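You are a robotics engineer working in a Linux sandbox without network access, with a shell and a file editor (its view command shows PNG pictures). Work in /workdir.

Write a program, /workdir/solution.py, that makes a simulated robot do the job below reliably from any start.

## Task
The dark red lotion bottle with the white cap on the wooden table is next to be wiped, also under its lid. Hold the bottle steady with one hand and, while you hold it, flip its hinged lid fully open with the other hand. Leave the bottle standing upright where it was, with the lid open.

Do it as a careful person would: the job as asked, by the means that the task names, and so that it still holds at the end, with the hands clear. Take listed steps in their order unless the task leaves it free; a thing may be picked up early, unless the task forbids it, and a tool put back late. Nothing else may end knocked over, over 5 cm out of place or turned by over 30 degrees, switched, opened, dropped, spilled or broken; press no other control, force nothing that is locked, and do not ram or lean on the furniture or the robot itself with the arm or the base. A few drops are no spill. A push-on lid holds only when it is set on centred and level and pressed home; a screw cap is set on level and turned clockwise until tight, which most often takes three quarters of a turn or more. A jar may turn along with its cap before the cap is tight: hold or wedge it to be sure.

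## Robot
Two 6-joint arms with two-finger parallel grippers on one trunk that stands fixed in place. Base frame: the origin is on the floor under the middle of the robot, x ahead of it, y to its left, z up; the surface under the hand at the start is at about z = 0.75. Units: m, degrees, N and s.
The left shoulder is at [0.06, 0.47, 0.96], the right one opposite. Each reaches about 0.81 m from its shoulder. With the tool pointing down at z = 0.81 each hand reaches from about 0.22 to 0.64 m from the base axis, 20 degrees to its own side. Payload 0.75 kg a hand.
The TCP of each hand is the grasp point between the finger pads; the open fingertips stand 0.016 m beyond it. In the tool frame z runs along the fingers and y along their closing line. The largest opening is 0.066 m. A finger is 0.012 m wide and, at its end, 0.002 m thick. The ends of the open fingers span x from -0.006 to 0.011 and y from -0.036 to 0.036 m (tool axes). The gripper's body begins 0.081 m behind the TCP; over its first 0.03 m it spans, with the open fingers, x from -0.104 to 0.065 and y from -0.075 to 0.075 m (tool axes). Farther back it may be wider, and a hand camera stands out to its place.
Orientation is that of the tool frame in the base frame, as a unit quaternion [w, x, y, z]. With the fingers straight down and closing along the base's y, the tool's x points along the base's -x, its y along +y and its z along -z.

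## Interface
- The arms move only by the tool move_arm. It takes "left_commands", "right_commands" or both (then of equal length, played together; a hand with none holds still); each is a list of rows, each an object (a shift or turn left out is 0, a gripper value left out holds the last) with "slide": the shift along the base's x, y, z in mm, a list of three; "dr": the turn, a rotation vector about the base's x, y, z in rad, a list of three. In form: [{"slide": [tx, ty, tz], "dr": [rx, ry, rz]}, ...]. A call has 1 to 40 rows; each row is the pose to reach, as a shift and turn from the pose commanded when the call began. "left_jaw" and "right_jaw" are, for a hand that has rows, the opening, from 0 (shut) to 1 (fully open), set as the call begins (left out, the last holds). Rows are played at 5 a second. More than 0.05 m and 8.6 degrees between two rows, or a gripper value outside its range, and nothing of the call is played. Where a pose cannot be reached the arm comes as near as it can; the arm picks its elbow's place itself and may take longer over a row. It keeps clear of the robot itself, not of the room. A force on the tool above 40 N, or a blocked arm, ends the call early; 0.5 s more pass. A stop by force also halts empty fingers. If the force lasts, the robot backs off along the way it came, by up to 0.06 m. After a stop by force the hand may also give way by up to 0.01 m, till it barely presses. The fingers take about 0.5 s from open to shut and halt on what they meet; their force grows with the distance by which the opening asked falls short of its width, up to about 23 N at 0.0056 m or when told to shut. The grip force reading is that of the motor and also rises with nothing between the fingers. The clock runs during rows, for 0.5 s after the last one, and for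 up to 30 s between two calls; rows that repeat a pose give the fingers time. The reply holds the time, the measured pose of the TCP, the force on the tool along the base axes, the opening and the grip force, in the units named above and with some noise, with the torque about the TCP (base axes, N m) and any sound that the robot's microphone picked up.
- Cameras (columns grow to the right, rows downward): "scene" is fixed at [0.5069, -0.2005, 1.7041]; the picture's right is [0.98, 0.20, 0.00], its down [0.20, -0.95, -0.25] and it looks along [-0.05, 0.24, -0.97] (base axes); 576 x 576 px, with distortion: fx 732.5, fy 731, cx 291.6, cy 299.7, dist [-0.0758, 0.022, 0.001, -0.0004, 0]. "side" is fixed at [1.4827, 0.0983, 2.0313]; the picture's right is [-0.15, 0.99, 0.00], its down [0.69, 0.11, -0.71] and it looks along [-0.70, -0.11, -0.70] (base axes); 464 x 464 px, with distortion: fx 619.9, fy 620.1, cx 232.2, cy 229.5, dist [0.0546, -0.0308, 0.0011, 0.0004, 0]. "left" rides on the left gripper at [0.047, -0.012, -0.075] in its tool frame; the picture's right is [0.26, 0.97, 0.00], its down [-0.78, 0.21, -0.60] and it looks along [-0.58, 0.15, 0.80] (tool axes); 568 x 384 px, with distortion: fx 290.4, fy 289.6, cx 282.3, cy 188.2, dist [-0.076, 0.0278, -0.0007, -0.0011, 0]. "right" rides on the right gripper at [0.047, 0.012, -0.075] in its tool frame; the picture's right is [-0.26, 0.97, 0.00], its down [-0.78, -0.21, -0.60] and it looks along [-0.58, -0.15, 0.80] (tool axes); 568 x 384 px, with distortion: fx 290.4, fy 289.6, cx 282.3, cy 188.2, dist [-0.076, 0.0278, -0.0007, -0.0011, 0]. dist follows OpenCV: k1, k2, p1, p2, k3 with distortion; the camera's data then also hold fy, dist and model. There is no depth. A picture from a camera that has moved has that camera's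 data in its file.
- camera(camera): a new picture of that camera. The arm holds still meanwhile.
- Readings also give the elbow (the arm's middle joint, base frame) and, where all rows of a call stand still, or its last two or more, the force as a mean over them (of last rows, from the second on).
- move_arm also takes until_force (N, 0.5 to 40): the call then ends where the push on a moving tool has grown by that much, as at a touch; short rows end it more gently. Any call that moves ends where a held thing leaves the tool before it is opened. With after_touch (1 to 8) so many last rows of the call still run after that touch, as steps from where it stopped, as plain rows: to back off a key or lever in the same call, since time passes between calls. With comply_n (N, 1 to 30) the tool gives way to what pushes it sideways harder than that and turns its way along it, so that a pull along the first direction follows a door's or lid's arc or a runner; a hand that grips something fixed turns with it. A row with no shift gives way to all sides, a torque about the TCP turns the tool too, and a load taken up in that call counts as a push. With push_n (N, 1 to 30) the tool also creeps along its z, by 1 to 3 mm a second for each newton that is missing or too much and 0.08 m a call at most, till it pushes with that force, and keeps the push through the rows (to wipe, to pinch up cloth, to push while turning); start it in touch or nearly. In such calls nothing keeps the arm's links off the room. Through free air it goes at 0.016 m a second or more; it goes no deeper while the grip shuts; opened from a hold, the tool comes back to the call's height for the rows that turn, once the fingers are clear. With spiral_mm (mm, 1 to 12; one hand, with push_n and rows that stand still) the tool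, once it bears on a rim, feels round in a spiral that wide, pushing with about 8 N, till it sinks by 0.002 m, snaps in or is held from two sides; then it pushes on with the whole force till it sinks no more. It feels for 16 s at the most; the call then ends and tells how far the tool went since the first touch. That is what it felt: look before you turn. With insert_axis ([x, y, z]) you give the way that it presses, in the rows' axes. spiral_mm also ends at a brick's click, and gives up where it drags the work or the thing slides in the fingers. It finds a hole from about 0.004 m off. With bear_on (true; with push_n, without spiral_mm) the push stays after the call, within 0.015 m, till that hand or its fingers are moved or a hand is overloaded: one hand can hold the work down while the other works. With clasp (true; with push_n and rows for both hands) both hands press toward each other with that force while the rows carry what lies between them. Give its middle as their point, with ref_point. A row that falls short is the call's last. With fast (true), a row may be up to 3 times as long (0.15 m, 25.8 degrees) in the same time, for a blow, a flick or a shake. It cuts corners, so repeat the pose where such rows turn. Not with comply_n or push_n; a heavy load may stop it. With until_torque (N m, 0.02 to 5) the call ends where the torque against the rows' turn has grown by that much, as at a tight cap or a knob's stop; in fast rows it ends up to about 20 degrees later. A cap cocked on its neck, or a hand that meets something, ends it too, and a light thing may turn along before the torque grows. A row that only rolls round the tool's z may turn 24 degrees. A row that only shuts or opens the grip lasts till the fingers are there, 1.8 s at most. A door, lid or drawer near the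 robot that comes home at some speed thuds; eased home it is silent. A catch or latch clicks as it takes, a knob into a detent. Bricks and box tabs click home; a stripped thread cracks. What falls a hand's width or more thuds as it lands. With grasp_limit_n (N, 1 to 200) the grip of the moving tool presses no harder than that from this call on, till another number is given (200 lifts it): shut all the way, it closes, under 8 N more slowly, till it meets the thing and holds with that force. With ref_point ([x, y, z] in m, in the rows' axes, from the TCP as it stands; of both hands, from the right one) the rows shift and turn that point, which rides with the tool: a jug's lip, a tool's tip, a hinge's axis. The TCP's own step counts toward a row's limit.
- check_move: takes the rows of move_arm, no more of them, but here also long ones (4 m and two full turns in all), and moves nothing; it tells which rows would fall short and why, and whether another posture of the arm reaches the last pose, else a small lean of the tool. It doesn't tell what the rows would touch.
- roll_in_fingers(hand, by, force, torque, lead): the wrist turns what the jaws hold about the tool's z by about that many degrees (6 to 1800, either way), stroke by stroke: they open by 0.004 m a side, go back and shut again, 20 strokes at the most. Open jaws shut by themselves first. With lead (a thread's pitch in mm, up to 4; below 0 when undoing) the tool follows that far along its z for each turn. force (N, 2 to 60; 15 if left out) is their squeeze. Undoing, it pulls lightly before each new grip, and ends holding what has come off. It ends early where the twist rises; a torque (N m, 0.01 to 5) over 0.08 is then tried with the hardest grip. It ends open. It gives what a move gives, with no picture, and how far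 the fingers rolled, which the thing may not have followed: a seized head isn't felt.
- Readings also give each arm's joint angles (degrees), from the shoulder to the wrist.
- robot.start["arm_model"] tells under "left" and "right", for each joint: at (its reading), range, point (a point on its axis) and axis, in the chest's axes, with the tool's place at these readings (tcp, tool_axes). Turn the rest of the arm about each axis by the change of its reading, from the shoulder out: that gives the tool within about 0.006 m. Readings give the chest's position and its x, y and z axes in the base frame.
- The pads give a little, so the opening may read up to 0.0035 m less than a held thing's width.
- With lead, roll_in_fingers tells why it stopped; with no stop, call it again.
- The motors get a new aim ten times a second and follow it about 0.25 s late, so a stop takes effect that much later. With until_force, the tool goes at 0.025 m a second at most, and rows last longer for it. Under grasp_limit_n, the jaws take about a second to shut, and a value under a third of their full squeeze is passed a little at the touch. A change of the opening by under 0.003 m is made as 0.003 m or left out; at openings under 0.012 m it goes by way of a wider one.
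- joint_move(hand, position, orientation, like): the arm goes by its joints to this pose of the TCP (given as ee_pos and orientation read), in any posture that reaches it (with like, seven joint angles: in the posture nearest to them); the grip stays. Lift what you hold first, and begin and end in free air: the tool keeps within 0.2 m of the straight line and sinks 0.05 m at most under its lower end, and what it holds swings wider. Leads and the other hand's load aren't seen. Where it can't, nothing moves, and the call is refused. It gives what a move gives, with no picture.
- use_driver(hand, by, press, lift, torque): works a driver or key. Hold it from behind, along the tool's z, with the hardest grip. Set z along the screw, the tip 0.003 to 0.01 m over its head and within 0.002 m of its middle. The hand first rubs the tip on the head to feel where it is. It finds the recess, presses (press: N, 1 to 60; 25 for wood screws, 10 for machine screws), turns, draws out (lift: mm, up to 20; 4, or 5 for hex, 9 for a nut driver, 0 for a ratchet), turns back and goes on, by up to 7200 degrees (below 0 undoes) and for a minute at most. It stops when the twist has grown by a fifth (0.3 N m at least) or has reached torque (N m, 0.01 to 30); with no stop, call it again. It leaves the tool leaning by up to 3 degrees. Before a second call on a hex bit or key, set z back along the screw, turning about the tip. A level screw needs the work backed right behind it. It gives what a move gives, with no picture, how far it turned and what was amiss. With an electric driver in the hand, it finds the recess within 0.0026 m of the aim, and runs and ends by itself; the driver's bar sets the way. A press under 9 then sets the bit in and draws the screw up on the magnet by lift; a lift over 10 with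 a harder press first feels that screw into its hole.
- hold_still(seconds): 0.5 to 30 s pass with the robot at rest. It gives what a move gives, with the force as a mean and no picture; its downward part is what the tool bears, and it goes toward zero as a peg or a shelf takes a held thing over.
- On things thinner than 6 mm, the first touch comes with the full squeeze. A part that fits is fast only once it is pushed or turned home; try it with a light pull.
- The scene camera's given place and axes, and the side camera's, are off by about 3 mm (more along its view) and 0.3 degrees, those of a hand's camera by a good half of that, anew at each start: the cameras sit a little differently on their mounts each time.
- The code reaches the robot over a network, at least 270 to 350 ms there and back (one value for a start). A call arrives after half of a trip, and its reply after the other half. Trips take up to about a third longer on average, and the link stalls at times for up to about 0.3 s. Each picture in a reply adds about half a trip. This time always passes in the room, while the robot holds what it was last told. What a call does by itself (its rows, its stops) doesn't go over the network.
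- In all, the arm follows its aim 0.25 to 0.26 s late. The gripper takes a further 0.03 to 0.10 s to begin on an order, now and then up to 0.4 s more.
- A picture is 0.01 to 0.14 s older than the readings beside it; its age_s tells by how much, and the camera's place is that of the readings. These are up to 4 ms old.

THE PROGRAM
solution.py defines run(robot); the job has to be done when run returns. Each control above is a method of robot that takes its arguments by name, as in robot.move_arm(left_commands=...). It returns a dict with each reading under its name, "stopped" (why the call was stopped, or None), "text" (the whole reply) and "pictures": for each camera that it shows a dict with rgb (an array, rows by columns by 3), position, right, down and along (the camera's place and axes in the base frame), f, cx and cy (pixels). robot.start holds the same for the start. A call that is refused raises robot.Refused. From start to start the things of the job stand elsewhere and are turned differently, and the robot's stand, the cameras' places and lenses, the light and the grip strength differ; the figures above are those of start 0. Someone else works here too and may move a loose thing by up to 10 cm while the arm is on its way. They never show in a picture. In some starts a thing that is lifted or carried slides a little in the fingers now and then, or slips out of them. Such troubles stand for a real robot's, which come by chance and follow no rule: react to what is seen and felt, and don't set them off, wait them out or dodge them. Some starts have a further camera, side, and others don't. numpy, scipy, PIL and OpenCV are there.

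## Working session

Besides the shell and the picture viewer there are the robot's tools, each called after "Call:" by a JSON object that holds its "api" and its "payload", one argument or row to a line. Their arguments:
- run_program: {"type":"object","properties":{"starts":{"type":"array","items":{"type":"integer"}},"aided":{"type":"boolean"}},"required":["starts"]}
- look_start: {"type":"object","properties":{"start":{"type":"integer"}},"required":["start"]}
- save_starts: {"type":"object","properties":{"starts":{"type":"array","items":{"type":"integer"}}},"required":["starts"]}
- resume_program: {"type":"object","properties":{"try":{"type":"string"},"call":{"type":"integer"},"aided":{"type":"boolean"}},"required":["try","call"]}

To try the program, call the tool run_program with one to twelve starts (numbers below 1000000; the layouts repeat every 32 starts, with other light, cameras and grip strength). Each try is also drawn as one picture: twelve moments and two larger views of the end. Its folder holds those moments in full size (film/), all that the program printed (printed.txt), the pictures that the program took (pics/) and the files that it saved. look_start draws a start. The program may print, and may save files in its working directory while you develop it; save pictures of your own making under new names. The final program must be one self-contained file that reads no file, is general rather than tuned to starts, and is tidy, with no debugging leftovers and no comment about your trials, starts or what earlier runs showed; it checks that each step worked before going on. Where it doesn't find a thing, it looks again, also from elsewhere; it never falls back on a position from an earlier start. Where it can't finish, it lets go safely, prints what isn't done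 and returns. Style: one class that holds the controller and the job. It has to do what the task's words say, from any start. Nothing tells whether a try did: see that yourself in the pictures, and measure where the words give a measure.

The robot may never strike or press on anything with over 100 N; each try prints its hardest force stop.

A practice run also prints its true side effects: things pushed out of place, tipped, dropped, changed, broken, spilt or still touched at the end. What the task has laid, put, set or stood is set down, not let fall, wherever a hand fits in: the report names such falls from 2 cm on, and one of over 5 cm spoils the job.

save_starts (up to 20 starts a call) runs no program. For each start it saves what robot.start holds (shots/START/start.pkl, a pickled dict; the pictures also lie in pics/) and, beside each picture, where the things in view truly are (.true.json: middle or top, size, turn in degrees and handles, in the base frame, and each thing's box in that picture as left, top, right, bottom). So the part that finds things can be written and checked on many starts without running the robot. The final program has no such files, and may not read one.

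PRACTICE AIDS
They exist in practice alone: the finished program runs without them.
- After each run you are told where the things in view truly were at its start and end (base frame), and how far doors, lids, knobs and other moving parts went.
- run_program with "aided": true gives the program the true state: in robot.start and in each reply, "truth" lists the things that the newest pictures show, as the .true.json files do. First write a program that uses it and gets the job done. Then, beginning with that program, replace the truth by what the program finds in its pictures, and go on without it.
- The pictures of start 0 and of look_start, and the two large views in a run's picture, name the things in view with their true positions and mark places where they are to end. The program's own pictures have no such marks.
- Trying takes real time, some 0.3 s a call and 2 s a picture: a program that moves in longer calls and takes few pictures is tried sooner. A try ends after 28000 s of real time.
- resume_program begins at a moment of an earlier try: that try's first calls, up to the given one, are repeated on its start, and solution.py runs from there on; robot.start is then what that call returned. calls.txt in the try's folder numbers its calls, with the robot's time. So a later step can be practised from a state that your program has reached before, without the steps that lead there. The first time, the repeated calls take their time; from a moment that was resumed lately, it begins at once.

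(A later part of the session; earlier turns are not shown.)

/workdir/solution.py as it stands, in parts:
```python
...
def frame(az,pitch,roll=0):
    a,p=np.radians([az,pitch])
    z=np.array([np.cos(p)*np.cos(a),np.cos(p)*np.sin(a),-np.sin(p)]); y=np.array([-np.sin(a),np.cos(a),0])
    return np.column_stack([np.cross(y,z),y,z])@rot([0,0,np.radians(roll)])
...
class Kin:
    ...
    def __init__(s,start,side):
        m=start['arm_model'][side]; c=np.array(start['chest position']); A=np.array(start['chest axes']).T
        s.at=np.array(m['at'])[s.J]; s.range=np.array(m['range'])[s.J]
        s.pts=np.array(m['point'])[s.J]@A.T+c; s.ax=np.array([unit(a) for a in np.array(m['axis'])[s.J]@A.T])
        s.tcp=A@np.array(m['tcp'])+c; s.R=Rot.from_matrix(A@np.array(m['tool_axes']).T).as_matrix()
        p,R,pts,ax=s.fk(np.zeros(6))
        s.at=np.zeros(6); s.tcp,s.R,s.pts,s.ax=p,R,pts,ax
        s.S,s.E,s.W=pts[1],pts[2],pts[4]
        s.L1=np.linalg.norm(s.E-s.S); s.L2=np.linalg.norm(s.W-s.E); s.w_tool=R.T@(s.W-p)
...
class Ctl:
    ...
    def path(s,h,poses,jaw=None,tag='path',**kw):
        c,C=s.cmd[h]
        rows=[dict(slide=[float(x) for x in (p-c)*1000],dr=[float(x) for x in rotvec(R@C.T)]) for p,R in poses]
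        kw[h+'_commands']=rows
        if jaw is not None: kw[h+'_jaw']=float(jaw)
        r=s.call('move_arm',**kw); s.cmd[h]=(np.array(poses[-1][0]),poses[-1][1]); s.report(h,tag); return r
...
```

```bash
cd /workdir; mkdir -p src; cat > src/p1_geometry.py <<'EOF'
"""Hold the dark red bottle with one hand and flip its hinged lid fully open with the other."""
from types import SimpleNamespace

import cv2
import numpy as np
from scipy.spatial.transform import Rotation

MM = 0.001
UP = np.array([0.0, 0.0, 1.0])
HANDS = ("left", "right")
TABLE_Z = 0.75

# The bottle's frame lies in the middle of the seam between collar and lid: x points to the
# lid's thumb tab, y along its hinge, z up. Its outline is a stack of ovals, given in mm as
# height, half depth (x) and half width (y).
SEAM_HEIGHT = 157 * MM
BODY_RINGS = np.array([
    [-157, 17.5, 27.8], [-156, 18.5, 28.6], [-154, 19.2, 29.3], [-148, 19.5, 29.8],
    [-90, 19.5, 29.9], [-70, 19.5, 29.5], [-58, 18.8, 28.2], [-46, 17.4, 26.2],
    [-36, 15.2, 22.7], [-26, 13.2, 19.8], [-17.5, 12.1, 18.0], [-17.4, 12.0, 17.6],
    [0, 12.0, 17.6]])
LID_RINGS = np.array([
    [0, 12.0, 17.6], [2.6, 12.0, 17.6], [4.4, 11.9, 17.5], [6.1, 11.65, 17.2],
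    [7.5, 11.25, 16.8], [8.7, 10.7, 16.3], [9.4, 10.1, 15.7], [9.6, 9.4, 15.0],
    [9.61, 8.9, 14.5]])
OVAL_POWER = 2.42
SEAMS = (0.0, -17.4 * MM)
HINGE = np.array([-12.0, 0.0, 0.0]) * MM
LID_TOP = 9.6 * MM
LID_OPEN = 150.0

# A fingertip in the tool frame, in mm: the corners of its end and how its faces widen behind it.
TIP_Z = 16.3
TIP_X = (-1.7, 7.8)
TIP_X_SLOPE = (-0.36, 0.205)
TIP_Y = (0.0, 3.0)
TIP_Y_SLOPE = (0.099, 0.42)
FULL_OPENING = 0.066

# Joints, shoulder to wrist: friction dead band (deg) and sag (deg per N m of the arm's weight).
JOINTS = [0, 1, 3, 4, 5, 6]
FRICTION = np.array([0.15, 1.2, 0.45, 0.2, 0.25, 0.2])
SAG = np.array([0.0, 0.19, 0.10, 0.7, 0.3, 0.0])


# ---------------------------------------------------------------- geometry

def unit(v):
    v = np.asarray(v, float)
    return v / np.linalg.norm(v, axis=-1, keepdims=True)


def rot(vector):
    return cv2.Rodrigues(np.asarray(vector, float))[0]


def rotvec(matrix):
    return Rotation.from_matrix(matrix).as_rotvec()


def yawed(degrees):
    return rot(UP * np.radians(degrees))


def heading(v):
    return float(np.degrees(np.arctan2(v[1], v[0])))


def wrap(degrees):
    return (degrees + 180) % 360 - 180


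def tool_axes(azimuth, pitch):
    """Fingers pointing along `azimuth`, `pitch` degrees below level, closing horizontally."""
    return yawed(azimuth) @ rot([0, np.radians(90 + pitch), 0])


def compose(frame, pose):
    return frame[0] + frame[1] @ pose[0], frame[1] @ pose[1]


def invert(pose):
    return -pose[1].T @ pose[0], pose[1].T


def backed(pose, back=0.0, up=0.0):
    return pose[0] - pose[1][:, 2] * back + UP * up, pose[1]


def between(start, end, step, turn=5.0):
    """Poses along the straight way from `start` to `end`, without `start`."""
    spin = rotvec(end[1] @ start[1].T)
    count = max(1, int(np.ceil(np.linalg.norm(end[0] - start[0]) / step)),
                int(np.ceil(np.degrees(np.linalg.norm(spin)) / turn)))
    return [(start[0] + (end[0] - start[0]) * k / count, rot(spin * k / count) @ start[1])
            for k in range(1, count + 1)]


# ---------------------------------------------------------------- arm kinematics

def forward(chain, q):
    """Tool pose, and each joint's point and axis, at joint angles `q` (deg)."""
    turn, shift, points, axes = np.eye(3), np.zeros(3), [], []
    for point, axis, angle in zip(chain.points, chain.axes, np.radians(q)):
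        points.append(turn @ point + shift)
        axes.append(turn @ axis)
        step = rot(axis * angle)
        shift = turn @ (point - step @ point) + shift
        turn = turn @ step
    return (turn @ chain.tool[0] + shift, turn @ chain.tool[1]), np.array(points), np.array(axes)


def arm_chain(start, hand):
    """The arm's geometry with all joints at zero, in the base frame."""
    model = start["arm_model"][hand]
    chest = np.array(start["chest position"]), np.array(start["chest axes"]).T
    tool = np.array(model["tcp"]), Rotation.from_matrix(np.array(model["tool_axes"]).T).as_matrix()
    chain = SimpleNamespace(points=np.array(model["point"])[JOINTS] @ chest[1].T + chest[0],
                            axes=unit(np.array(model["axis"])[JOINTS] @ chest[1].T),
                            tool=compose(chest, tool), limits=np.array(model["range"])[JOINTS])
    chain.tool, chain.points, chain.axes = forward(chain, -np.array(model["at"])[JOINTS])
    chain.shoulder, elbow, wrist = chain.points[[1, 2, 4]]
    chain.links = np.array([elbow - chain.shoulder, wrist - elbow])
    chain.wrist = chain.tool[1].T @ (wrist - chain.tool[0])
    return chain


def stretch(chain, pose):
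    return np.linalg.norm(pose[0] + pose[1] @ chain.wrist - chain.shoulder)


def inverse(chain, pose):
    """Both elbow-up joint solutions for a tool pose (limits unchecked); none if out of reach."""
    w = pose[0] + pose[1] @ chain.wrist - chain.shoulder
    d = np.linalg.norm(w)
    upper, fore = np.linalg.norm(chain.links, axis=1)
    if d >= upper + fore:
        return []
    ahead = np.cross(chain.axes[1], UP)
    rest = np.arctan2(chain.links[:, 2], chain.links @ ahead)
    rise = np.arcsin(w[2] / d)
    waist = np.radians(heading(w) - heading(ahead)) * chain.axes[0][2]
    shoulder = rest[0] - rise - np.arccos((upper ** 2 + d * d - fore ** 2) / (2 * upper * d))
    forearm = rest[1] - rise + np.arccos((fore ** 2 + d * d - upper ** 2) / (2 * fore * d))
    carried = rot(chain.axes[0] * waist) @ rot(chain.axes[1] * forearm)
    basis = np.column_stack([chain.axes[3], chain.axes[4], np.cross(chain.axes[3], chain.axes[4])])
    m = basis.T @ carried.T @ pose[1] @ chain.tool[1].T @ basis
    roll, bend = np.arctan2(m[1, 0], -m[2, 0]), np.arctan2(np.hypot(m[1, 0], m[2, 0]), m[0, 0])
    twist = np.arctan2(m[0, 1], m[0, 2]) * np.sign(chain.axes[5] @ chain.axes[3])
    arm = [waist, shoulder, forearm - shoulder]
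    return [wrap(np.degrees(arm + hand)) for hand in
            ([roll, bend, twist], [roll + np.pi, -bend, twist + np.pi])]


def nearest(chain, pose, like):
    return min(inverse(chain, pose), key=lambda q: np.abs(q - like).sum(), default=None)


def sag(chain, q):
    """How far the arm's own weight pulls each joint past its command, in degrees."""
    pose, points, axes = forward(chain, q)
    masses = ((0.75, points[4] + 0.08 * pose[1][:, 2], 4),
              (0.85, 0.45 * points[2] + 0.55 * points[4], 2),
              (0.80, 0.30 * points[1] + 0.70 * points[2], 1))
    torque = np.zeros(6)
    for mass, centre, last in masses:
        moments = np.cross(centre - points[:last + 1], -9.81 * mass * UP)
        torque[:last + 1] += (moments * axes[:last + 1]).sum(1)
    return SAG * torque


EOF
cat > src/p2_vision.py <<'EOF'
# ---------------------------------------------------------------- pictures

def make_view(picture):
    axes = np.column_stack([picture["right"], picture["down"], picture["along"]])
    rgb = np.asarray(picture["rgb"])
    return SimpleNamespace(
        pose=(np.array(picture["position"], float), Rotation.from_matrix(axes).as_matrix()),
        lens=np.array([[picture["f"], 0, picture["cx"]],
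                       [0, picture.get("fy", picture["f"]), picture["cy"]], [0, 0, 1.0]]),
        dist=np.array(picture.get("dist", np.zeros(5)), float), rgb=rgb,
        log=np.log(cv2.GaussianBlur(rgb.astype(np.float32), (0, 0), 0.8) + 12),
        free=np.ones(rgb.shape[:2], np.uint8))


def project(view, points):
    local = (np.asarray(points, float) - view.pose[0]) @ view.pose[1]
    depth = np.maximum(local[..., 2], 0.005)
    x, y = np.clip(local[..., 0] / depth, -2.5, 2.5), np.clip(local[..., 1] / depth, -2.5, 2.5)
    r = x * x + y * y
    k1, k2, p1, p2, k3 = view.dist
    gain = 1 + r * (k1 + r * (k2 + r * k3))
    bent = np.stack([x * gain + 2 * p1 * x * y + p2 * (r + 2 * x * x),
                     y * gain + p1 * (r + 2 * y * y) + 2 * p2 * x * y], -1)
    return bent * np.diag(view.lens)[:2] + view.lens[:2, 2]


def rays(view, pixels):
    pixels = np.asarray(pixels, float).reshape(-1, 1, 2)
    flat = cv2.undistortPoints(pixels, view.lens, view.dist).reshape(-1, 2)
    return unit(np.column_stack([flat, np.ones(len(flat))]) @ view.pose[1].T)


def sample(image, pixels):
    pixels = pixels.astype(np.float32)
    return cv2.remap(image, pixels[..., 0], pixels[..., 1], cv2.INTER_CUBIC,
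                     borderMode=cv2.BORDER_REPLICATE)


def in_sight(view, pixels):
    column, row = np.round(pixels).astype(int).T
    height, width = view.free.shape
    seen = (column > 2) & (column < width - 3) & (row > 2) & (row < height - 3)
    seen[seen] = view.free[row[seen], column[seen]] > 0
    return seen


def match_edges(view, pixels, normals, is_seam, reach):
    """Offset (px) of the best colour edge, or dark line for a seam, along each normal; and trust."""
    steps = np.arange(-reach - 2, reach + 2.01, 0.5)
    along = pixels[:, None] + normals[:, None] * steps[None, :, None]
    tangents = (normals[:, ::-1] * [1, -1])[:, None]
    profile = sum(sample(view.log, along + k * tangents) for k in (-1, 0, 1)) / 3
    colour, grey = np.exp(profile), profile.mean(2)
    level = (colour[:, 8:] + colour[:, :-8]).mean(2) / 2
    edge = np.linalg.norm(colour[:, 6:-2] - colour[:, 2:-6], axis=2) / level
    ridge = (2 * np.minimum(grey[:, 8:], grey[:, :-8]) + grey[:, 8:] + grey[:, :-8]
             - 4 * grey[:, 4:-4])
    response, steps = np.where(is_seam[:, None], ridge, edge), steps[4:-4]
    inner = response[:, 1:-1]
    peaks = (inner >= response[:, 2:]) & (inner > response[:, :-2]) & (inner > 0)
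    merit = peaks * inner / (np.abs(inner) + 0.12) * np.exp(-(steps[1:-1] / reach) ** 2)
    best, rows = merit.argmax(1) + 1, np.arange(len(pixels))
    before, top, after = (response[rows, best + k] for k in (-1, 0, 1))
    nudge = np.clip(0.5 * (before - after) / np.minimum(before - 2 * top + after, -1e-9), -1, 1)
    return steps[best] + 0.5 * nudge, peaks.any(1) * np.clip((top - 0.03) / 0.12, 0, 1)


def pixel_jacobian(view, points, normals):
    """How far each point's picture moves along its normal per metre of x, y and z."""
    pixels = project(view, points)
    return np.stack([((project(view, points + e * 1e-5) - pixels) * normals).sum(1) / 1e-5
                     for e in np.eye(3)], 1)


def robust_step(jacobian, offsets, trust, reach, prior_info, prior_offset):
    """Least squares step that discounts stray edges; also its information and the fit (0..1)."""
    step = np.zeros(jacobian.shape[1])
    for _ in range(4):
        misfit = offsets - jacobian @ step
        weights = trust / (1 + (misfit / (0.25 * reach)) ** 2) / (0.5 * reach) ** 2
        info = jacobian.T @ (jacobian * weights[:, None]) + prior_info
        step = np.linalg.solve(info, jacobian.T @ (weights * offsets) + prior_info @ prior_offset)
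    return step, info, float(np.mean(trust * np.exp(-0.5 * (misfit / 0.8) ** 2)))


# ---------------------------------------------------------------- the fingers in a hand camera

def finger_point(side, width, x_end, y_end, behind):
    """Point on one of a finger's four long edges, `behind` mm from its tip, in the tool frame."""
    x = TIP_X[x_end] + TIP_X_SLOPE[x_end] * behind
    y = TIP_Y[y_end] + TIP_Y_SLOPE[y_end] * behind
    return np.array([x * MM, side * (width / 2 + y * MM), (TIP_Z - behind) * MM])


def finger_shift(view, width):
    """How far the fingers appear shifted in a view whose pose is given in the tool frame."""
    points, directions, cores = [], [], []
    for side in (-1, 1):
        for a, b in (((0, 0, 0), (1, 0, 0)), ((0, 0, 0), (0, 0, 30)), ((1, 1, 0), (1, 1, 26))):
            a, b = finger_point(side, width, *a), finger_point(side, width, *b)
            points += [a + (b - a) * t for t in np.linspace(0.12, 0.88, 13)]
            directions += [b - a] * 13
            cores += [[3 * MM, side * (width / 2 + 3 * MM), 0]] * 13
    points = np.array(points)
    pixels = project(view, points)
    normals = unit(project(view, points + 0.01 * np.array(directions)) - pixels)[:, ::-1] * [1, -1]
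    normals *= np.sign(((pixels - project(view, cores)) * normals).sum(1))[:, None]
    steps = np.arange(-50, 50.1, 0.5)
    grey = sample(view.log, pixels[:, None] + normals[:, None] * steps[None, :, None]).mean(2)
    brighter_outside = np.pad(np.tanh((grey[:, 6:] - grey[:, :-6]) / 0.5), ((0, 0), (3, 3)))
    grid = np.mgrid[-6:6.1:0.5, -5:5.1:0.5, -7:7.1:0.5].reshape(3, -1).T * MM
    moved = grid @ pixel_jacobian(view, points, normals).T
    index = np.clip(np.round(2 * moved).astype(int) + 100, 0, len(steps) - 1)
    shift = grid[brighter_outside[np.arange(len(points)), index].mean(1).argmax()]
    for reach in (4, 3, 2, 2):
        offsets, trust = match_edges(view, project(view, points + shift), normals,
                                     np.zeros(len(points), bool), reach)
        step, _, fit = robust_step(pixel_jacobian(view, points + shift, normals), offsets, trust,
                                   reach, np.eye(3) / (2 * MM) ** 2, -shift)
        shift = shift + step
    return shift, fit


def mask_fingers(view, tool, width):
    for side in (-1, 1):
        corners = np.array([finger_point(side, width, x, y, behind) for x in (0, 1)
                            for y in (0, 1) for behind in (0, 20, 40, 60)])
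        pixels = project(view, corners @ tool[1].T + tool[0])
        cv2.fillConvexPoly(view.free, cv2.convexHull(pixels.astype(np.int32)), 0)
    view.free = cv2.erode(view.free, np.ones((7, 7), np.uint8))


# ---------------------------------------------------------------- the bottle in a picture

def surface(rings):
    """Points and outward normals of a stack of ovals, as [ring, angle, xyz] arrays."""
    angles = np.linspace(0, 2 * np.pi, 72, endpoint=False)
    c, s = np.cos(angles), np.sin(angles)
    radius = (np.abs(c) ** OVAL_POWER + np.abs(s) ** OVAL_POWER) ** (-1 / OVAL_POWER)
    points = np.array([np.column_stack([depth * radius * c, width * radius * s, 0 * c + z])
                       for z, depth, width in rings]) * MM
    around = np.roll(points, -1, 1) - np.roll(points, 1, 1)
    return points, unit(np.cross(around, np.gradient(points, axis=0)))


def bottle_surface(with_lid):
    heights = np.r_[-157, -156, -154, np.arange(-150, -70, 4), np.linspace(-70, -18, 27),
                    np.linspace(-16.5, -1, 16)]
    rings = np.column_stack([heights] + [np.interp(heights, BODY_RINGS[:, 0], BODY_RINGS[:, k])
                                         for k in (1, 2)])
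    return surface(np.vstack([rings, LID_RINGS]) if with_lid else rings)


def silhouette(shape, eye):
    """Surface points whose normals are square to the line of sight, and those normals."""
    points, normals = shape
    facing = ((points - eye) * normals).sum(2)
    found = []
    for axis in (1, 0):
        following = np.roll(facing, -1, axis)
        crossing = facing * following < 0
        if axis == 0:
            crossing[-1] = False
            crossing &= np.abs(np.roll(normals, -1, 0)[..., 2] - normals[..., 2]) > 0.05
        t = (facing[crossing] / (facing - following)[crossing])[:, None]
        found.append([a[crossing] * (1 - t) + np.roll(a, -1, axis)[crossing] * t for a in shape])
    return [np.concatenate(parts) for parts in zip(*found)]


def outline(view, shape, pose, seams=SEAMS):
    """The visible silhouette and seam lines: points, pixels, picture normals, which are seams."""
    eye = pose[1].T @ (view.pose[0] - pose[0])
    points, normals = silhouette(shape, eye)
    count = len(points)
    ring, outward = (part[0] for part in CAP_WALL)
    for z in seams:
        sight = unit(eye - ring - UP * z)
        front = (sight * outward).sum(1) > 0.3
        points = np.vstack([points, (ring + UP * z)[front]])
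        normals = np.vstack([normals, unit(np.cross(np.cross(UP, outward), sight)[front])])
    points, normals = points @ pose[1].T + pose[0], normals @ pose[1].T
    pixels = project(view, points)
    seen = in_sight(view, pixels)
    flat = project(view, points[seen] + normals[seen] * 1e-4) - pixels[seen]
    return points[seen], pixels[seen], unit(flat), (np.arange(len(points)) >= count)[seen]


def edge_maps(view):
    """Edge strength and dark-line strength of a picture for twelve directions each."""
    gx, gy = (cv2.Sobel(view.log, cv2.CV_32F, *order) / 4 for order in ((1, 0), (0, 1)))
    total, grey = (gx ** 2 + gy ** 2).sum(2) + 1e-6, view.log.mean(2)
    edges, lines = [], []
    for angle in np.arange(12) * np.pi / 12:
        c, s = float(np.cos(angle)), float(np.sin(angle))
        power = ((gx * c + gy * s) ** 2).sum(2)
        edges.append((power / total) ** 4 * np.sqrt(power) / (np.sqrt(power) + 0.08))
        sides = [cv2.warpAffine(grey, np.float32([[1, 0, k * c], [0, 1, k * s]]), grey.shape[::-1],
                                borderMode=cv2.BORDER_REPLICATE) for k in (-2, 2)]
        dark = np.maximum(np.minimum(*sides) - grey, 0)
        lines.append(dark / (dark + 0.04))
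    cross = cv2.getStructuringElement(cv2.MORPH_CROSS, (3, 3))
    return [np.where(view.free > 0, cv2.GaussianBlur(cv2.dilate(m, cross), (0, 0), 1.2),
                     np.float32(0.2)) for m in edges + lines]


def search_outline(view, shape, pose, reach):
    """Poses near `pose` whose outlines, slid by up to `reach` px, lie best on edges."""
    maps = [np.pad(m, reach, constant_values=0.15) for m in edge_maps(view)]
    eye, size, found = view.pose[0], 2 * reach + 1, []
    for scale in (0.86, 0.93, 1.0, 1.07, 1.15):
        for roll in np.radians([-4, 0, 4]):
            sight = (pose[0] - eye) * scale
            trial = eye + sight, rot(unit(sight) * roll) @ pose[1]
            _, pixels, normals, is_seam = outline(view, shape, trial)
            if len(pixels) < 30:
                continue
            kinds = np.round(np.arctan2(normals[:, 1], normals[:, 0]) * 12 / np.pi).astype(int) % 12
            votes = np.zeros((size, size), np.float32)
            for (u, v), kind in zip(np.round(pixels).astype(int), kinds + 12 * is_seam):
                votes += maps[kind][v:v + size, u:u + size]
            down, right = np.unravel_index(votes.argmax(), votes.shape)
            centre = project(view, trial[0])
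            swing = np.cross(*rays(view, [centre, centre + [right - reach, down - reach]]))
            found.append((votes.max() / len(pixels),
                          (eye + rot(swing) @ sight, rot(swing / 2) @ trial[1])))
    return [pose for _, pose in sorted(found, key=lambda item: -item[0])[:4]]


def fit_outline(view, shape, pose, prior, prior_cov, seams=SEAMS):
    """Refine a bottle pose on the picture's edges: fit (0..1), pose and its covariance."""
    prior_info = np.linalg.inv(prior_cov)
    for reach in (6, 5, 4, 3, 3, 2, 2, 2):
        points, pixels, normals, is_seam = outline(view, shape, pose, seams)
        if len(points) < 30:
            return 0.0, prior, prior_cov
        offsets, trust = match_edges(view, pixels, normals, is_seam, reach)
        slide = pixel_jacobian(view, points, normals)
        step, info, fit = robust_step(np.hstack([slide, np.cross(points - pose[0], slide)]),
                                      offsets, trust, reach, prior_info, pose_gap(pose, prior))
        pose = pose[0] + step[:3], rot(step[3:]) @ pose[1]
    return fit, pose, np.linalg.inv(info)


def pose_gap(start, end):
    return np.r_[end[0] - start[0], rotvec(end[1] @ start[1].T)]


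CAP_WALL = surface(LID_RINGS[:2])
SHUT_BOTTLE = bottle_surface(True)
BARE_BOTTLE = bottle_surface(False)


EOF
cat > src/p3_control.py <<'EOF'
# ---------------------------------------------------------------- the controller and the job

class LidOpener:
    """Moves the arms by their true poses, keeps track of the bottle, and does the job."""

    def __init__(self, robot):
        self.robot = robot
        self.reading = robot.start
        self.arms = {}
        for index, hand in enumerate(HANDS):
            self.arms[hand] = SimpleNamespace(
                chain=arm_chain(robot.start, hand), offsets=np.zeros(6), shift=np.zeros(3),
                mount=np.zeros(3), bias=np.zeros(6), friction=FRICTION.copy(), command=None,
                states=slice(6 + 9 * index, 15 + 9 * index))
        self.bottle = None
        arm_doubt = np.r_[np.radians([1.0, 0.8, 0.8, 3.0, 2.5, 2.5]), [10 * MM] * 3]
        self.doubt = np.diag(np.r_[np.zeros(6), arm_doubt, arm_doubt] ** 2)

    # ------------------------------------------------------------ readings

    def call(self, control, **arguments):
        reply = getattr(self.robot, control)(**arguments)
        if "left_ee_pos" in reply:
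            self.reading = reply
        return reply

    def read_pose(self, hand):
        w, x, y, z = self.reading[hand + "_orientation"]
        return np.array(self.reading[hand + "_ee_pos"]), Rotation.from_quat([x, y, z, w]).as_matrix()

    def joints(self, hand):
        """The joint readings, made finer by the read tool pose."""
        q = np.array(self.reading[hand + "_joint angles"])[JOINTS]
        fine = nearest(self.arms[hand].chain, self.read_pose(hand), q)
        return fine if fine is not None and np.abs(fine - q).max() < 1.0 else q

    def true_pose(self, hand):
        arm = self.arms[hand]
        position, axes = forward(arm.chain, self.joints(hand) + arm.offsets)[0]
        return position + arm.shift, axes

    def joints_for(self, hand, pose, like):
        """The joint readings at which the tool truly has this pose."""
        arm = self.arms[hand]
        q = nearest(arm.chain, (pose[0] - arm.shift, pose[1]), like + arm.offsets)
        if q is None:
            raise RuntimeError(f"the {hand} arm cannot reach far enough")
        return q - arm.offsets

    # ------------------------------------------------------------ motion

    def command_for(self, hand, q, direction):
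        """The pose to command so that joints moving in `direction` get to `q`."""
        arm = self.arms[hand]
        aim = q - sag(arm.chain, q) - arm.bias + arm.friction * direction
        return forward(arm.chain, aim)[0]

    def play(self, hand, commands, jaw=None):
        arm = self.arms[hand]
        rows = [{"slide": (gap[:3] / MM).tolist(), "dr": gap[3:].tolist()}
                for gap in (pose_gap(arm.command, pose) for pose in commands)]
        arguments = {hand + "_commands": rows}
        if jaw is not None:
            arguments[hand + "_jaw"] = float(jaw)
        reply = self.call("move_arm", **arguments)
        arm.command = commands[-1]
        return reply

    def swing(self, hand, pose, like):
        """Go to a true pose by the joints; this also fixes what the commanded pose is."""
        q = self.joints_for(hand, pose, like)
        position, axes = command = self.command_for(hand, q, 0)
        x, y, z, w = Rotation.from_matrix(axes).as_quat().tolist()
        self.call("joint_move", hand=hand, position=position.tolist(), orientation=[w, x, y, z],
                  like=np.insert(q, 2, 0).tolist())
        self.arms[hand].command = command

    def follow(self, hand, poses, jaw=None, learn=True, dwell=2):
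        """Lead the tool through true poses, pushing each joint across its dead band."""
        arm = self.arms[hand]
        first = q = self.joints(hand)
        direction, commands = np.zeros(6), []
        for pose in poses:
            goal = self.joints_for(hand, pose, q)
            pace = np.clip((goal - q) / (0.1 * FRICTION), -1, 1)
            direction = np.clip(direction * (np.abs(pace) < 1) + pace, -1, 1)
            q = goal
            commands.append(self.command_for(hand, q, direction))
        commands += commands[-1:] * dwell + [self.command_for(hand, q, 0.3 * direction)]
        reply = self.play(hand, commands, jaw)
        if learn:
            error = self.joints(hand) - q
            slid = (np.abs(direction) > 0.99) & (np.abs(error) < 1.0)
            arm.bias += 0.35 * error * slid
            arm.friction = np.clip(arm.friction - 0.35 * error * direction * slid,
                                   0.5 * FRICTION, 2 * FRICTION)
        return reply

    def glide(self, hand, pose, step=0.015, **options):
        return self.follow(hand, between(self.true_pose(hand), pose, step), **options)

    def miss(self, hand, pose):
        return np.linalg.norm(self.true_pose(hand)[0] - pose[0])

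    def settle(self, hand, pose, tolerance=1.2 * MM, step=0.015):
        for _ in range(5):
            if self.miss(hand, pose) < tolerance:
                return True
            self.glide(hand, pose, step)
        return self.miss(hand, pose) < tolerance

    # ------------------------------------------------------------ seeing

    def picture(self, camera):
        return self.call("camera", camera=camera)["pictures"][camera]

    def calibrate_camera(self, hand, picture):
        """Find where the hand's camera sits by where it shows the open fingers."""
        view = make_view(picture)
        view.pose = compose(invert(self.read_pose(hand)), view.pose)
        shift, fit = finger_shift(view, self.reading[hand + "_width"])
        self.arms[hand].mount = view.pose[0] - shift, view.pose[1]
        return fit

    def hand_view(self, hand, picture):
        view, tool = make_view(picture), self.true_pose(hand)
        view.pose = compose(tool, self.arms[hand].mount)
        mask_fingers(view, tool, self.reading[hand + "_width"])
        return view

    def observe(self, hand, shape=SHUT_BOTTLE, picture=None):
        """Fit the bottle in the hand's camera, and correct the arm and the bottle by it."""
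        arm = self.arms[hand]
        view = self.hand_view(hand, picture or self.picture(hand))
        _, points, axes = forward(arm.chain, self.joints(hand) + arm.offsets)
        seen_by = np.zeros((6, len(self.doubt)))
        seen_by[:, :6] = np.eye(6)
        seen_by[:, arm.states] = -np.hstack([
            np.hstack([np.cross(axes, self.bottle[0] - points), axes]).T, np.eye(6)[:, :3]])
        self.doubt[arm.states, arm.states] += np.diag(np.r_[[0.001] * 6, [0.7 * MM] * 3] ** 2)
        spread = seen_by @ self.doubt @ seen_by.T + np.diag(np.r_[[0.2 * MM] * 3, [0.004] * 3] ** 2)
        distance = np.linalg.norm(self.bottle[0] - view.pose[0])
        reach = 3.5 * np.sqrt(np.linalg.eigvalsh(spread[:3, :3])[-1]) * view.lens[0, 0] / distance
        starts = [self.bottle] + search_outline(view, shape, self.bottle, int(np.clip(reach, 15, 130)))
        fit, pose, narrowed = max((fit_outline(view, shape, start, self.bottle, spread)
                                   for start in starts), key=lambda result: result[0])
        self.seen = view, pose, fit, pose_gap(self.bottle, pose)
        if fit < 0.55:
            return False
        gain = self.doubt @ seen_by.T @ np.linalg.inv(spread)
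        change = gain @ pose_gap(self.bottle, pose)
        self.doubt -= gain @ (spread - narrowed) @ gain.T
        self.bottle = self.bottle[0] + change[:3], rot(change[3:6]) @ self.bottle[1]
        for other in self.arms.values():
            other.offsets += np.degrees(change[other.states][:6])
            other.shift += change[other.states][6:]
        return True

    def unsettle_bottle(self, slide, lift, tilt, turn):
        """Allow for the bottle having moved by about so much (m, m, deg, deg)."""
        self.doubt[:6, :6] += np.diag(np.r_[slide, slide, lift, np.radians([tilt, tilt, turn])] ** 2)

EOF
cat > dev/devkit.py <<'EOF'

import pickle
np.set_printoptions(precision=1,suppress=True,linewidth=170,floatmode='fixed',sign=' ')
def draw_fit(view,shape,pose,sc=2,r=100,flip=True):
    _,uv,n,seam=outline(view,shape,pose)
    c=project(view,pose[0]+pose[1]@[0,0,-.008]); s=-sc if flip else sc
    A=np.float32([[s,0,r*sc-c[0]*s],[0,s,r*sc-c[1]*s]])
    im=cv2.warpAffine((255*(view.rgb[:,:,::-1]/255)**.7).astype(np.uint8),A,(int(2*r*sc),)*2,flags=cv2.INTER_CUBIC)
    for q,k in zip((uv@A[:,:2].T+A[:,2])[::2],seam[::2]): cv2.circle(im,tuple(int(round(x*4)) for x in q),3,(255,255,0) if k else (0,255,0),-1,cv2.LINE_AA,2)
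    return im
class Dev(LidOpener):
    def __init__(s,robot):
        s.log=[('start',{},robot.start)]; s.out=open('out.txt','w'); s.truth={}; s.take(robot.start); super().__init__(robot)
    def take(s,r):
        for x in r.get('truth') or []: s.truth[x['name']]=x
    def p(s,*a): print(len(s.log)-1,*a,file=s.out,flush=True)
    def call(s,control,**kw):
        r=super().call(control,**kw); s.log.append((control,kw,r)); s.take(r)
        if r.get('stopped'): s.p('STOPPED',control,r['stopped'])
        return r
    def save(s): pickle.dump(s.log,open('log.pkl','wb'))
    def tb(s):
        b=s.truth['dark red bottle']; l=s.truth.get("dark red bottle's flip lid",{}); return f"truth c={b['centre']} yaw={b['yaw']} tilt={b['tilt']} lid={l.get('now')}"
    def truth_bottle(s):
        b=s.truth['dark red bottle']; return np.array([*b['centre'][:2],TABLE_Z+SEAM_HEIGHT]),yawed(b['yaw']-90)
    def rel(s,h,pt=(0,0,0)):
        P=compose(invert(s.bottle),s.true_pose(h)); return (P[0]+P[1]@np.array(pt))/MM
    def follow(s,h,poses,**kw):
        r=super().follow(h,poses,**kw); g=pose_gap(poses[-1],s.true_pose(h))
        s.p(' move',h[0],len(poses),'t',r['t'],'err',s.bottle[1].T@g[:3]/MM if s.bottle else g[:3]/MM,'F',r[h+'_ft_force'],'w',r[h+'_width'],r[h+'_grasp_force']); return r
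    def observe(s,h,shape=SHUT_BOTTLE,**kw):
        ok=super().observe(h,shape,**kw); v,pose,fit,gap=s.seen; a=s.arms[h]
        s.p('observe',h[0],ok,'%.2f'%fit,'gap',gap[:3]/MM,np.degrees(gap[3:]),'off',a.offsets,a.shift/MM,'|',s.tb() if s.truth else '')
        cv2.imwrite(f'fit_{len(s.log)-1:03d}.png',draw_fit(v,shape,pose)); return ok
EOF
cat > dev/x1.py <<'EOF'
def upright(pose): return pose[0],yawed(heading(pose[1][:,0]))
def branch(s,h,pose):
    return min(inverse(s.arms[h].chain,pose),key=lambda q:abs(q[3])+abs(q[5]))
def prepare(s,holder,k,opener,psi,pitch):
    st=s.robot.start
    for h in HANDS: s.p('cam fit',s.calibrate_camera(h,st['pictures'][h]),s.arms[h].mount[0]/MM)
    s.bottle=s.truth_bottle(); s.unsettle_bottle(.002,.001,.1,1)
    for h,sg in(('left',1),('right',-1)):
        pose=(np.array([.3,.3*sg,1.1]),tool_axes(-30*sg,80)); s.swing(h,pose,s.joints(h))
    grip=(np.array([0,0,-52 if k%180==0 else -68])*MM,tool_axes(k,6))
    h=holder; G=lambda back,up=0:backed(compose(upright(s.bottle),grip),back,up)
    pre=G(.10,.10); s.swing(h,pre,branch(s,h,pre))
    s.glide(h,G(.10,.03)); s.observe(h)
    s.glide(h,G(.065,.012)); s.observe(h)
    s.settle(h,G(.045,.003)); s.observe(h)
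    s.glide(h,G(0,.003),step=.008); s.settle(h,G(0))
    s.play(h,[s.arms[h].command]*8,jaw=0); s.p('grip',s.reading[h+'_width'],s.reading[h+'_grasp_force'],s.rel(h))
    s.unsettle_bottle(.002,.0005,1,3); s.observe(h)
    # press down
    q=s.joints(h); p,R=s.true_pose(h); q2=s.joints_for(h,(p-UP*.003,R),q)
    s.play(h,[s.command_for(h,q2,np.clip((q2-q)/.05,-1,1))]*3); s.p('pressed',s.rel(h),s.reading[h+'_ft_force'])
    s.unsettle_bottle(.001,.0005,1,1); s.observe(h)
    h=opener; ax=tool_axes(180+psi,pitch)
    O=lambda tip:compose(upright(s.bottle),(np.array(tip)*MM-ax@finger_point(1,0,0,0,0),ax))
    pre=backed(O([12,0,-4]),.08,.06); s.swing(h,pre,branch(s,h,pre))
    s.glide(h,backed(O([12,0,-4]),.07,-.0)); s.observe(h)
    s.glide(h,backed(O([12,0,-4]),.03,-.01)); s.observe(h)
    return O
def run(robot):
    s=Dev(robot)
    try:
        O=prepare(s,'left',90,'right',0,10); h='right'; tip=finger_point(1,0,0,0,0)
        s.settle(h,O([20,0,-5])); s.observe(h); s.picture('side')
        s.play(h,[s.arms[h].command]*4,jaw=0.0)
        s.settle(h,O([16,0,-5])); s.p('tip',s.rel(h,tip)); s.picture('left'); s.picture(h)
        s.glide(h,O([11,0,-5]),learn=False); s.p('tip',s.rel(h,tip)); s.picture('left')
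        for z in (-3,0,3,6,9,12,15,18,22):
            s.glide(h,O([11,0,z]),learn=False); s.picture('left'); s.p('z',z,'tip',s.rel(h,tip),'holder',s.rel('left'),s.reading['left_ft_force'],s.tb(),s.reading['text'].split('\n')[-1][:60])
            if s.truth["dark red bottle's flip lid"]['now']>20: break
        s.picture('side')
    finally: s.save()
EOF
cat > dev/mk.sh <<'EOF'
#!/bin/sh
cd /workdir; cat src/p1_geometry.py src/p2_vision.py src/p3_control.py dev/devkit.py "$@" > solution.py; python3 -c "import solution"
EOF
chmod +x dev/mk.sh; dev/mk.sh dev/x1.py; python3 - <<'EOF'
import sys; sys.path.insert(0,'/workdir')
from solution import *
st=pickle.load(open('/workdir/shots/13/start.pkl','rb'))
for h in HANDS:
    c=arm_chain(st,h); P=(np.array([.5,0,.9]),tool_axes(10,20))
    for q in inverse(c,P): print(q,pose_gap(forward(c,q)[0],P)*1000)
print(tool_axes(0,90))
EOF
```

```text
[ 63.1  56.6  54.3 -76.1  67.8 105.1] [ 0.1 -0.1  0.1  0.0  0.1  0.0]
[ 63.1  56.6  54.3 103.9 -67.8 -74.9] [-0.0 -0.1  0.0  0.0 -0.0  0.1]
[ 59.8  44.9  77.8 -93.1  45.9 116.5] [ 0.0  0.1  0.1  0.1 -0.2  0.0]
[ 59.8  44.9  77.8  86.9 -45.9 -63.5] [-0.1  0.1 -0.0 -0.0  0.0  0.1]
[[-1.0  0.0  0.0]
 [ 0.0  1.0  0.0]
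 [-0.0  0.0 -1.0]]
```

Call:
{"api": "run_program", "payload": {
  "starts": [13],
  "aided": true
}}

```text
start 13: the program ran to its end; ended at 71 s after 52 calls; force stops 0; side effects: red bottle is still touched; picture: runs/006_start13/film.png
truly, at the start (base frame, m): dark red bottle middle [0.515, -0.031, 0.83], turned -38.0 degrees; dark red bottle's flip lid middle [0.515, -0.031, 0.912], turned to -0.0 degrees (shut 0.0, open 150.0); dark green bottle middle [0.673, 0.141, 0.77], turned 166.0 degrees
truly, at the end (base frame, m): dark red bottle middle [0.516, -0.032, 0.83], turned -38.0 degrees; dark red bottle's flip lid middle [0.516, -0.032, 0.912], turned to -0.0 degrees (shut 0.0, open 150.0); dark green bottle middle [0.673, 0.141, 0.77], turned 166.0 degrees; lilac bottle middle [0.741, 0.125, 0.767], turned -14.0 degrees; dark green bottle's flip lid middle [0.694, 0.221, 0.77], turned to -0.0 degrees (shut 0.0, open 150.0)
truly, parts that move: dark red bottle's flip lid turns from 0 (shut) to 150 (open) degrees: -0 at the start, -0 to -0 on the way, -0 at the end; dark green bottle's flip lid turns from 0 (shut) to 150 (open) degrees: -0 at the start, -0 to -0 on the way, -0 at the end; lilac bottle's flip lid turns from 0 (shut) to 150 (open) degrees: -0 at the start, -0 to -0 on the way, -0 at the end
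```

```bash
cd /workdir; cat $(ls -d runs/* | tail -1)/out.txt
```

```text
0 cam fit 0.9923831134261505 [ 48.4 -11.5 -78.2]
0 cam fit 0.9638313505538492 [ 47.8  12.3 -76.4]
4  move l 6 t 9.5 err [-0.4  0.5  0.8] F [0.4, 1.7, 2.7] w 0.0659 0.1
5 observe l True 0.84 gap [20.0 19.3 -1.2] [-4.2 -0.7  4.2] off [ 0.6 -0.3  0.2 -2.9  3.7 -1.5] [-3.8 -0.7 15.4] | truth c=[0.515, -0.031, 0.83] yaw=-38.0 tilt=0 lid=-0.0
6  move l 4 t 12.6 err [-0.1 -0.9  1.1] F [-6.6, 7.1, 4.8] w 0.0659 0.1
7 observe l True 0.68 gap [ 1.4  0.2  2.6] [ 0.6  1.9  0.9] off [ 0.8  0.2  0.2 -3.5  1.5 -1.7] [-1.0  0.0  8.8] | truth c=[0.515, -0.031, 0.83] yaw=-38.0 tilt=0 lid=-0.0
8  move l 2 t 15.1 err [ 0.6 -0.3  0.4] F [-2.0, 1.6, 1.4] w 0.0659 0.2
9 observe l True 0.63 gap [-0.7  0.6  0.1] [ 0.3  0.6  0.1] off [ 0.8  0.1  0.3 -3.7  1.0 -1.7] [ 0.3 -0.9  6.3] | truth c=[0.515, -0.031, 0.83] yaw=-38.0 tilt=0 lid=-0.0
10  move l 6 t 18.5 err [-0.4  0.0 -0.5] F [-0.6, 0.7, -1.7] w 0.0659 0.1
11  move l 1 t 20.1 err [ 0.5  1.1  0.5] F [3.6, -5.3, -0.2] w 0.0659 0.0
12  move l 1 t 21.7 err [-1.0 -0.9 -1.4] F [4.9, -3.9, -4.9] w 0.0659 0.1
13  move l 1 t 23.5 err [-1.6 -0.0 -0.3] F [-3.0, 3.8, -2.3] w 0.0659 0.1
14  move l 1 t 25.1 err [-0.5  0.4  0.8] F [-5.9, 7.5, 1.4] w 0.0659 0.0
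15 grip 0.0382 31.1 [ -0.4   0.7 -66.7]
16 observe l True 0.56 gap [-0.0  1.4 -0.7] [ 0.3  0.8 -0.8] off [ 0.9 -0.0  0.3 -3.6  1.1 -1.8] [ 0.3 -0.8  5.6] | truth c=[0.515, -0.031, 0.83] yaw=-38.0 tilt=0 lid=-0.0
17 pressed [  0.7   3.1 -66.4] [-7.4, 8.7, 7.9]
18 observe l True 0.57 gap [ 0.3 -0.6 -0.4] [ 0.0  0.0  0.1] off [ 0.9 -0.0  0.3 -3.6  1.1 -1.8] [ 0.1 -0.6  5.7] | truth c=[0.516, -0.031, 0.83] yaw=-38.0 tilt=0 lid=-0.0
20  move r 5 t 36.6 err [ 0.9 -0.1 -2.6] F [-2.6, -2.5, -2.8] w 0.0659 0.0
21 observe r True 0.79 gap [  4.6 -10.8   4.3] [ 0.4  0.3 -0.8] off [ 0.4  0.1 -0.0 -0.7 -0.0 -0.2] [ 0.1  5.9 -2.9] | truth c=[0.516, -0.032, 0.83] yaw=-38.0 tilt=0 lid=-0.0
22  move r 3 t 39.4 err [ 0.0  0.6  1.1] F [-2.3, -2.7, 1.0] w 0.0659 0.1
23 observe r True 0.74 gap [-0.0  0.4 -0.4] [ 0.2 -0.2  1.1] off [ 0.2  0.0 -0.1 -0.5  0.4 -0.1] [-2.1  7.5 -2.2] | truth c=[0.516, -0.032, 0.83] yaw=-38.0 tilt=0 lid=-0.0
24  move r 2 t 42.0 err [ 0.2 -0.4  0.5] F [-1.7, -3.9, 0.6] w 0.0659 0.0
25 observe r True 0.71 gap [ 0.1  0.4 -0.0] [ 0.1 -0.1  0.9] off [-0.0 -0.0 -0.2 -0.4  0.6 -0.1] [-4.1  8.7 -2.0] | truth c=[0.516, -0.032, 0.83] yaw=-38.0 tilt=0 lid=-0.0
28  move r 1 t 46.8 err [-0.2 -2.0 -0.1] F [-7.4, -5.6, 1.6] w 0.0 23.9
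29  move r 1 t 48.4 err [-0.3 -0.3  0.9] F [0.2, 1.3, 1.8] w 0.0 24.7
29 tip [15.7 -0.3 -4.1]
32  move r 1 t 50.9 err [-0.4  0.9 -0.0] F [-2.5, -4.5, 1.8] w 0.0 24.1
32 tip [10.6  1.1 -5.1]
34  move r 1 t 53.0 err [ 0.1 -0.5 -1.2] F [8.4, 5.8, -8.0] w 0.0 24.3
35 z -3 tip [11.1 -0.5 -4.2] holder [  1.0   3.1 -66.2] [-2.2, 1.6, 5.1] truth c=[0.516, -0.032, 0.83] yaw=-38.0 tilt=0 lid=-0.0 chest axes: [[1.0, 0.0, 0.0001], [0.0, 1.0, 0.0], [-0.0001, 
36  move r 1 t 55.2 err [ 0.3  0.1  0.4] F [4.8, 3.7, -4.2] w 0.0 24.9
37 z 0 tip [ 11.3   0.1   0.3] holder [  0.9   3.2 -66.2] [-1.5, 1.4, 5.4] truth c=[0.516, -0.032, 0.83] yaw=-38.0 tilt=0 lid=0.0 chest axes: [[1.0, 0.0, 0.0], [0.0, 1.0, 0.0], [0.0, 0.0, 1.
38  move r 1 t 57.2 err [ 0.4  2.5 -1.4] F [3.9, 0.0, -3.9] w 0.0 23.9
39 z 3 tip [ 11.4   2.5   1.5] holder [  0.4   3.6 -65.8] [-0.6, 1.6, 4.5] truth c=[0.517, -0.032, 0.83] yaw=-38.0 tilt=0 lid=-0.0 chest axes: [[1.0, 0.0, 0.0], [0.0, 1.0, 0.0], [0.0, 0.0, 1.
40  move r 1 t 59.4 err [ 0.6  1.4 -1.2] F [7.8, 5.0, -3.8] w 0.0 24.2
41 z 6 tip [ 11.7   1.3   4.7] holder [  0.5   3.6 -65.8] [0.0, 1.6, 4.8] truth c=[0.516, -0.032, 0.83] yaw=-38.0 tilt=0 lid=-0.0 chest axes: [[1.0, 0.0, 0.0], [0.0, 1.0, 0.0], [0.0, 0.0, 1.
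42  move r 1 t 61.4 err [-0.0  1.0 -1.9] F [2.0, 0.4, -4.2] w 0.0 24.4
43 z 9 tip [ 11.0   0.9   7.1] holder [  0.6   3.6 -65.9] [-0.6, 0.6, 4.5] truth c=[0.516, -0.032, 0.83] yaw=-38.0 tilt=0 lid=-0.0 chest axes: [[1.0, 0.0, 0.0001], [0.0, 1.0, 0.0], [-0.0001, 
44  move r 1 t 63.5 err [-0.3  0.1 -2.7] F [3.6, 3.1, -7.2] w 0.0 24.3
45 z 12 tip [10.8 -0.0  9.2] holder [  0.7   3.7 -65.9] [-1.0, 0.3, 3.7] truth c=[0.516, -0.032, 0.83] yaw=-38.0 tilt=0 lid=-0.0 chest axes: [[1.0, 0.0, 0.0], [0.0, 1.0, 0.0], [0.0, 0.0, 1.
46  move r 1 t 65.6 err [ 0.0  0.2 -0.8] F [5.6, 5.8, -2.5] w 0.0 24.1
47 z 15 tip [11.1 -0.0 14.1] holder [  0.9   3.6 -65.9] [0.0, 1.6, 3.7] truth c=[0.516, -0.032, 0.83] yaw=-38.0 tilt=0 lid=-0.0 chest axes: [[1.0, 0.0, 0.0001], [0.0, 1.0, 0.0], [-0.0001, 
48  move r 1 t 67.7 err [ 0.2 -0.3  0.8] F [4.5, 4.7, -3.4] w 0.0 24.1
49 z 18 tip [11.2 -0.6 18.8] holder [  0.9   3.6 -65.9] [-0.6, 1.0, 4.1] truth c=[0.516, -0.032, 0.83] yaw=-38.0 tilt=0 lid=-0.0 chest axes: [[1.0, 0.0, 0.0001], [0.0, 1.0, 0.0], [-0.0001, 
50  move r 1 t 69.8 err [-0.1  1.1  0.6] F [4.4, 3.2, -3.6] w 0.0 23.7
51 z 22 tip [ 11.0   0.8  22.6] holder [  0.9   3.6 -65.9] [-0.1, 1.0, 3.2] truth c=[0.516, -0.032, 0.83] yaw=-38.0 tilt=0 lid=-0.0 chest axes: [[1.0, 0.0, 0.0001], [0.0, 1.0, 0.0], [-0.0001, 
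```

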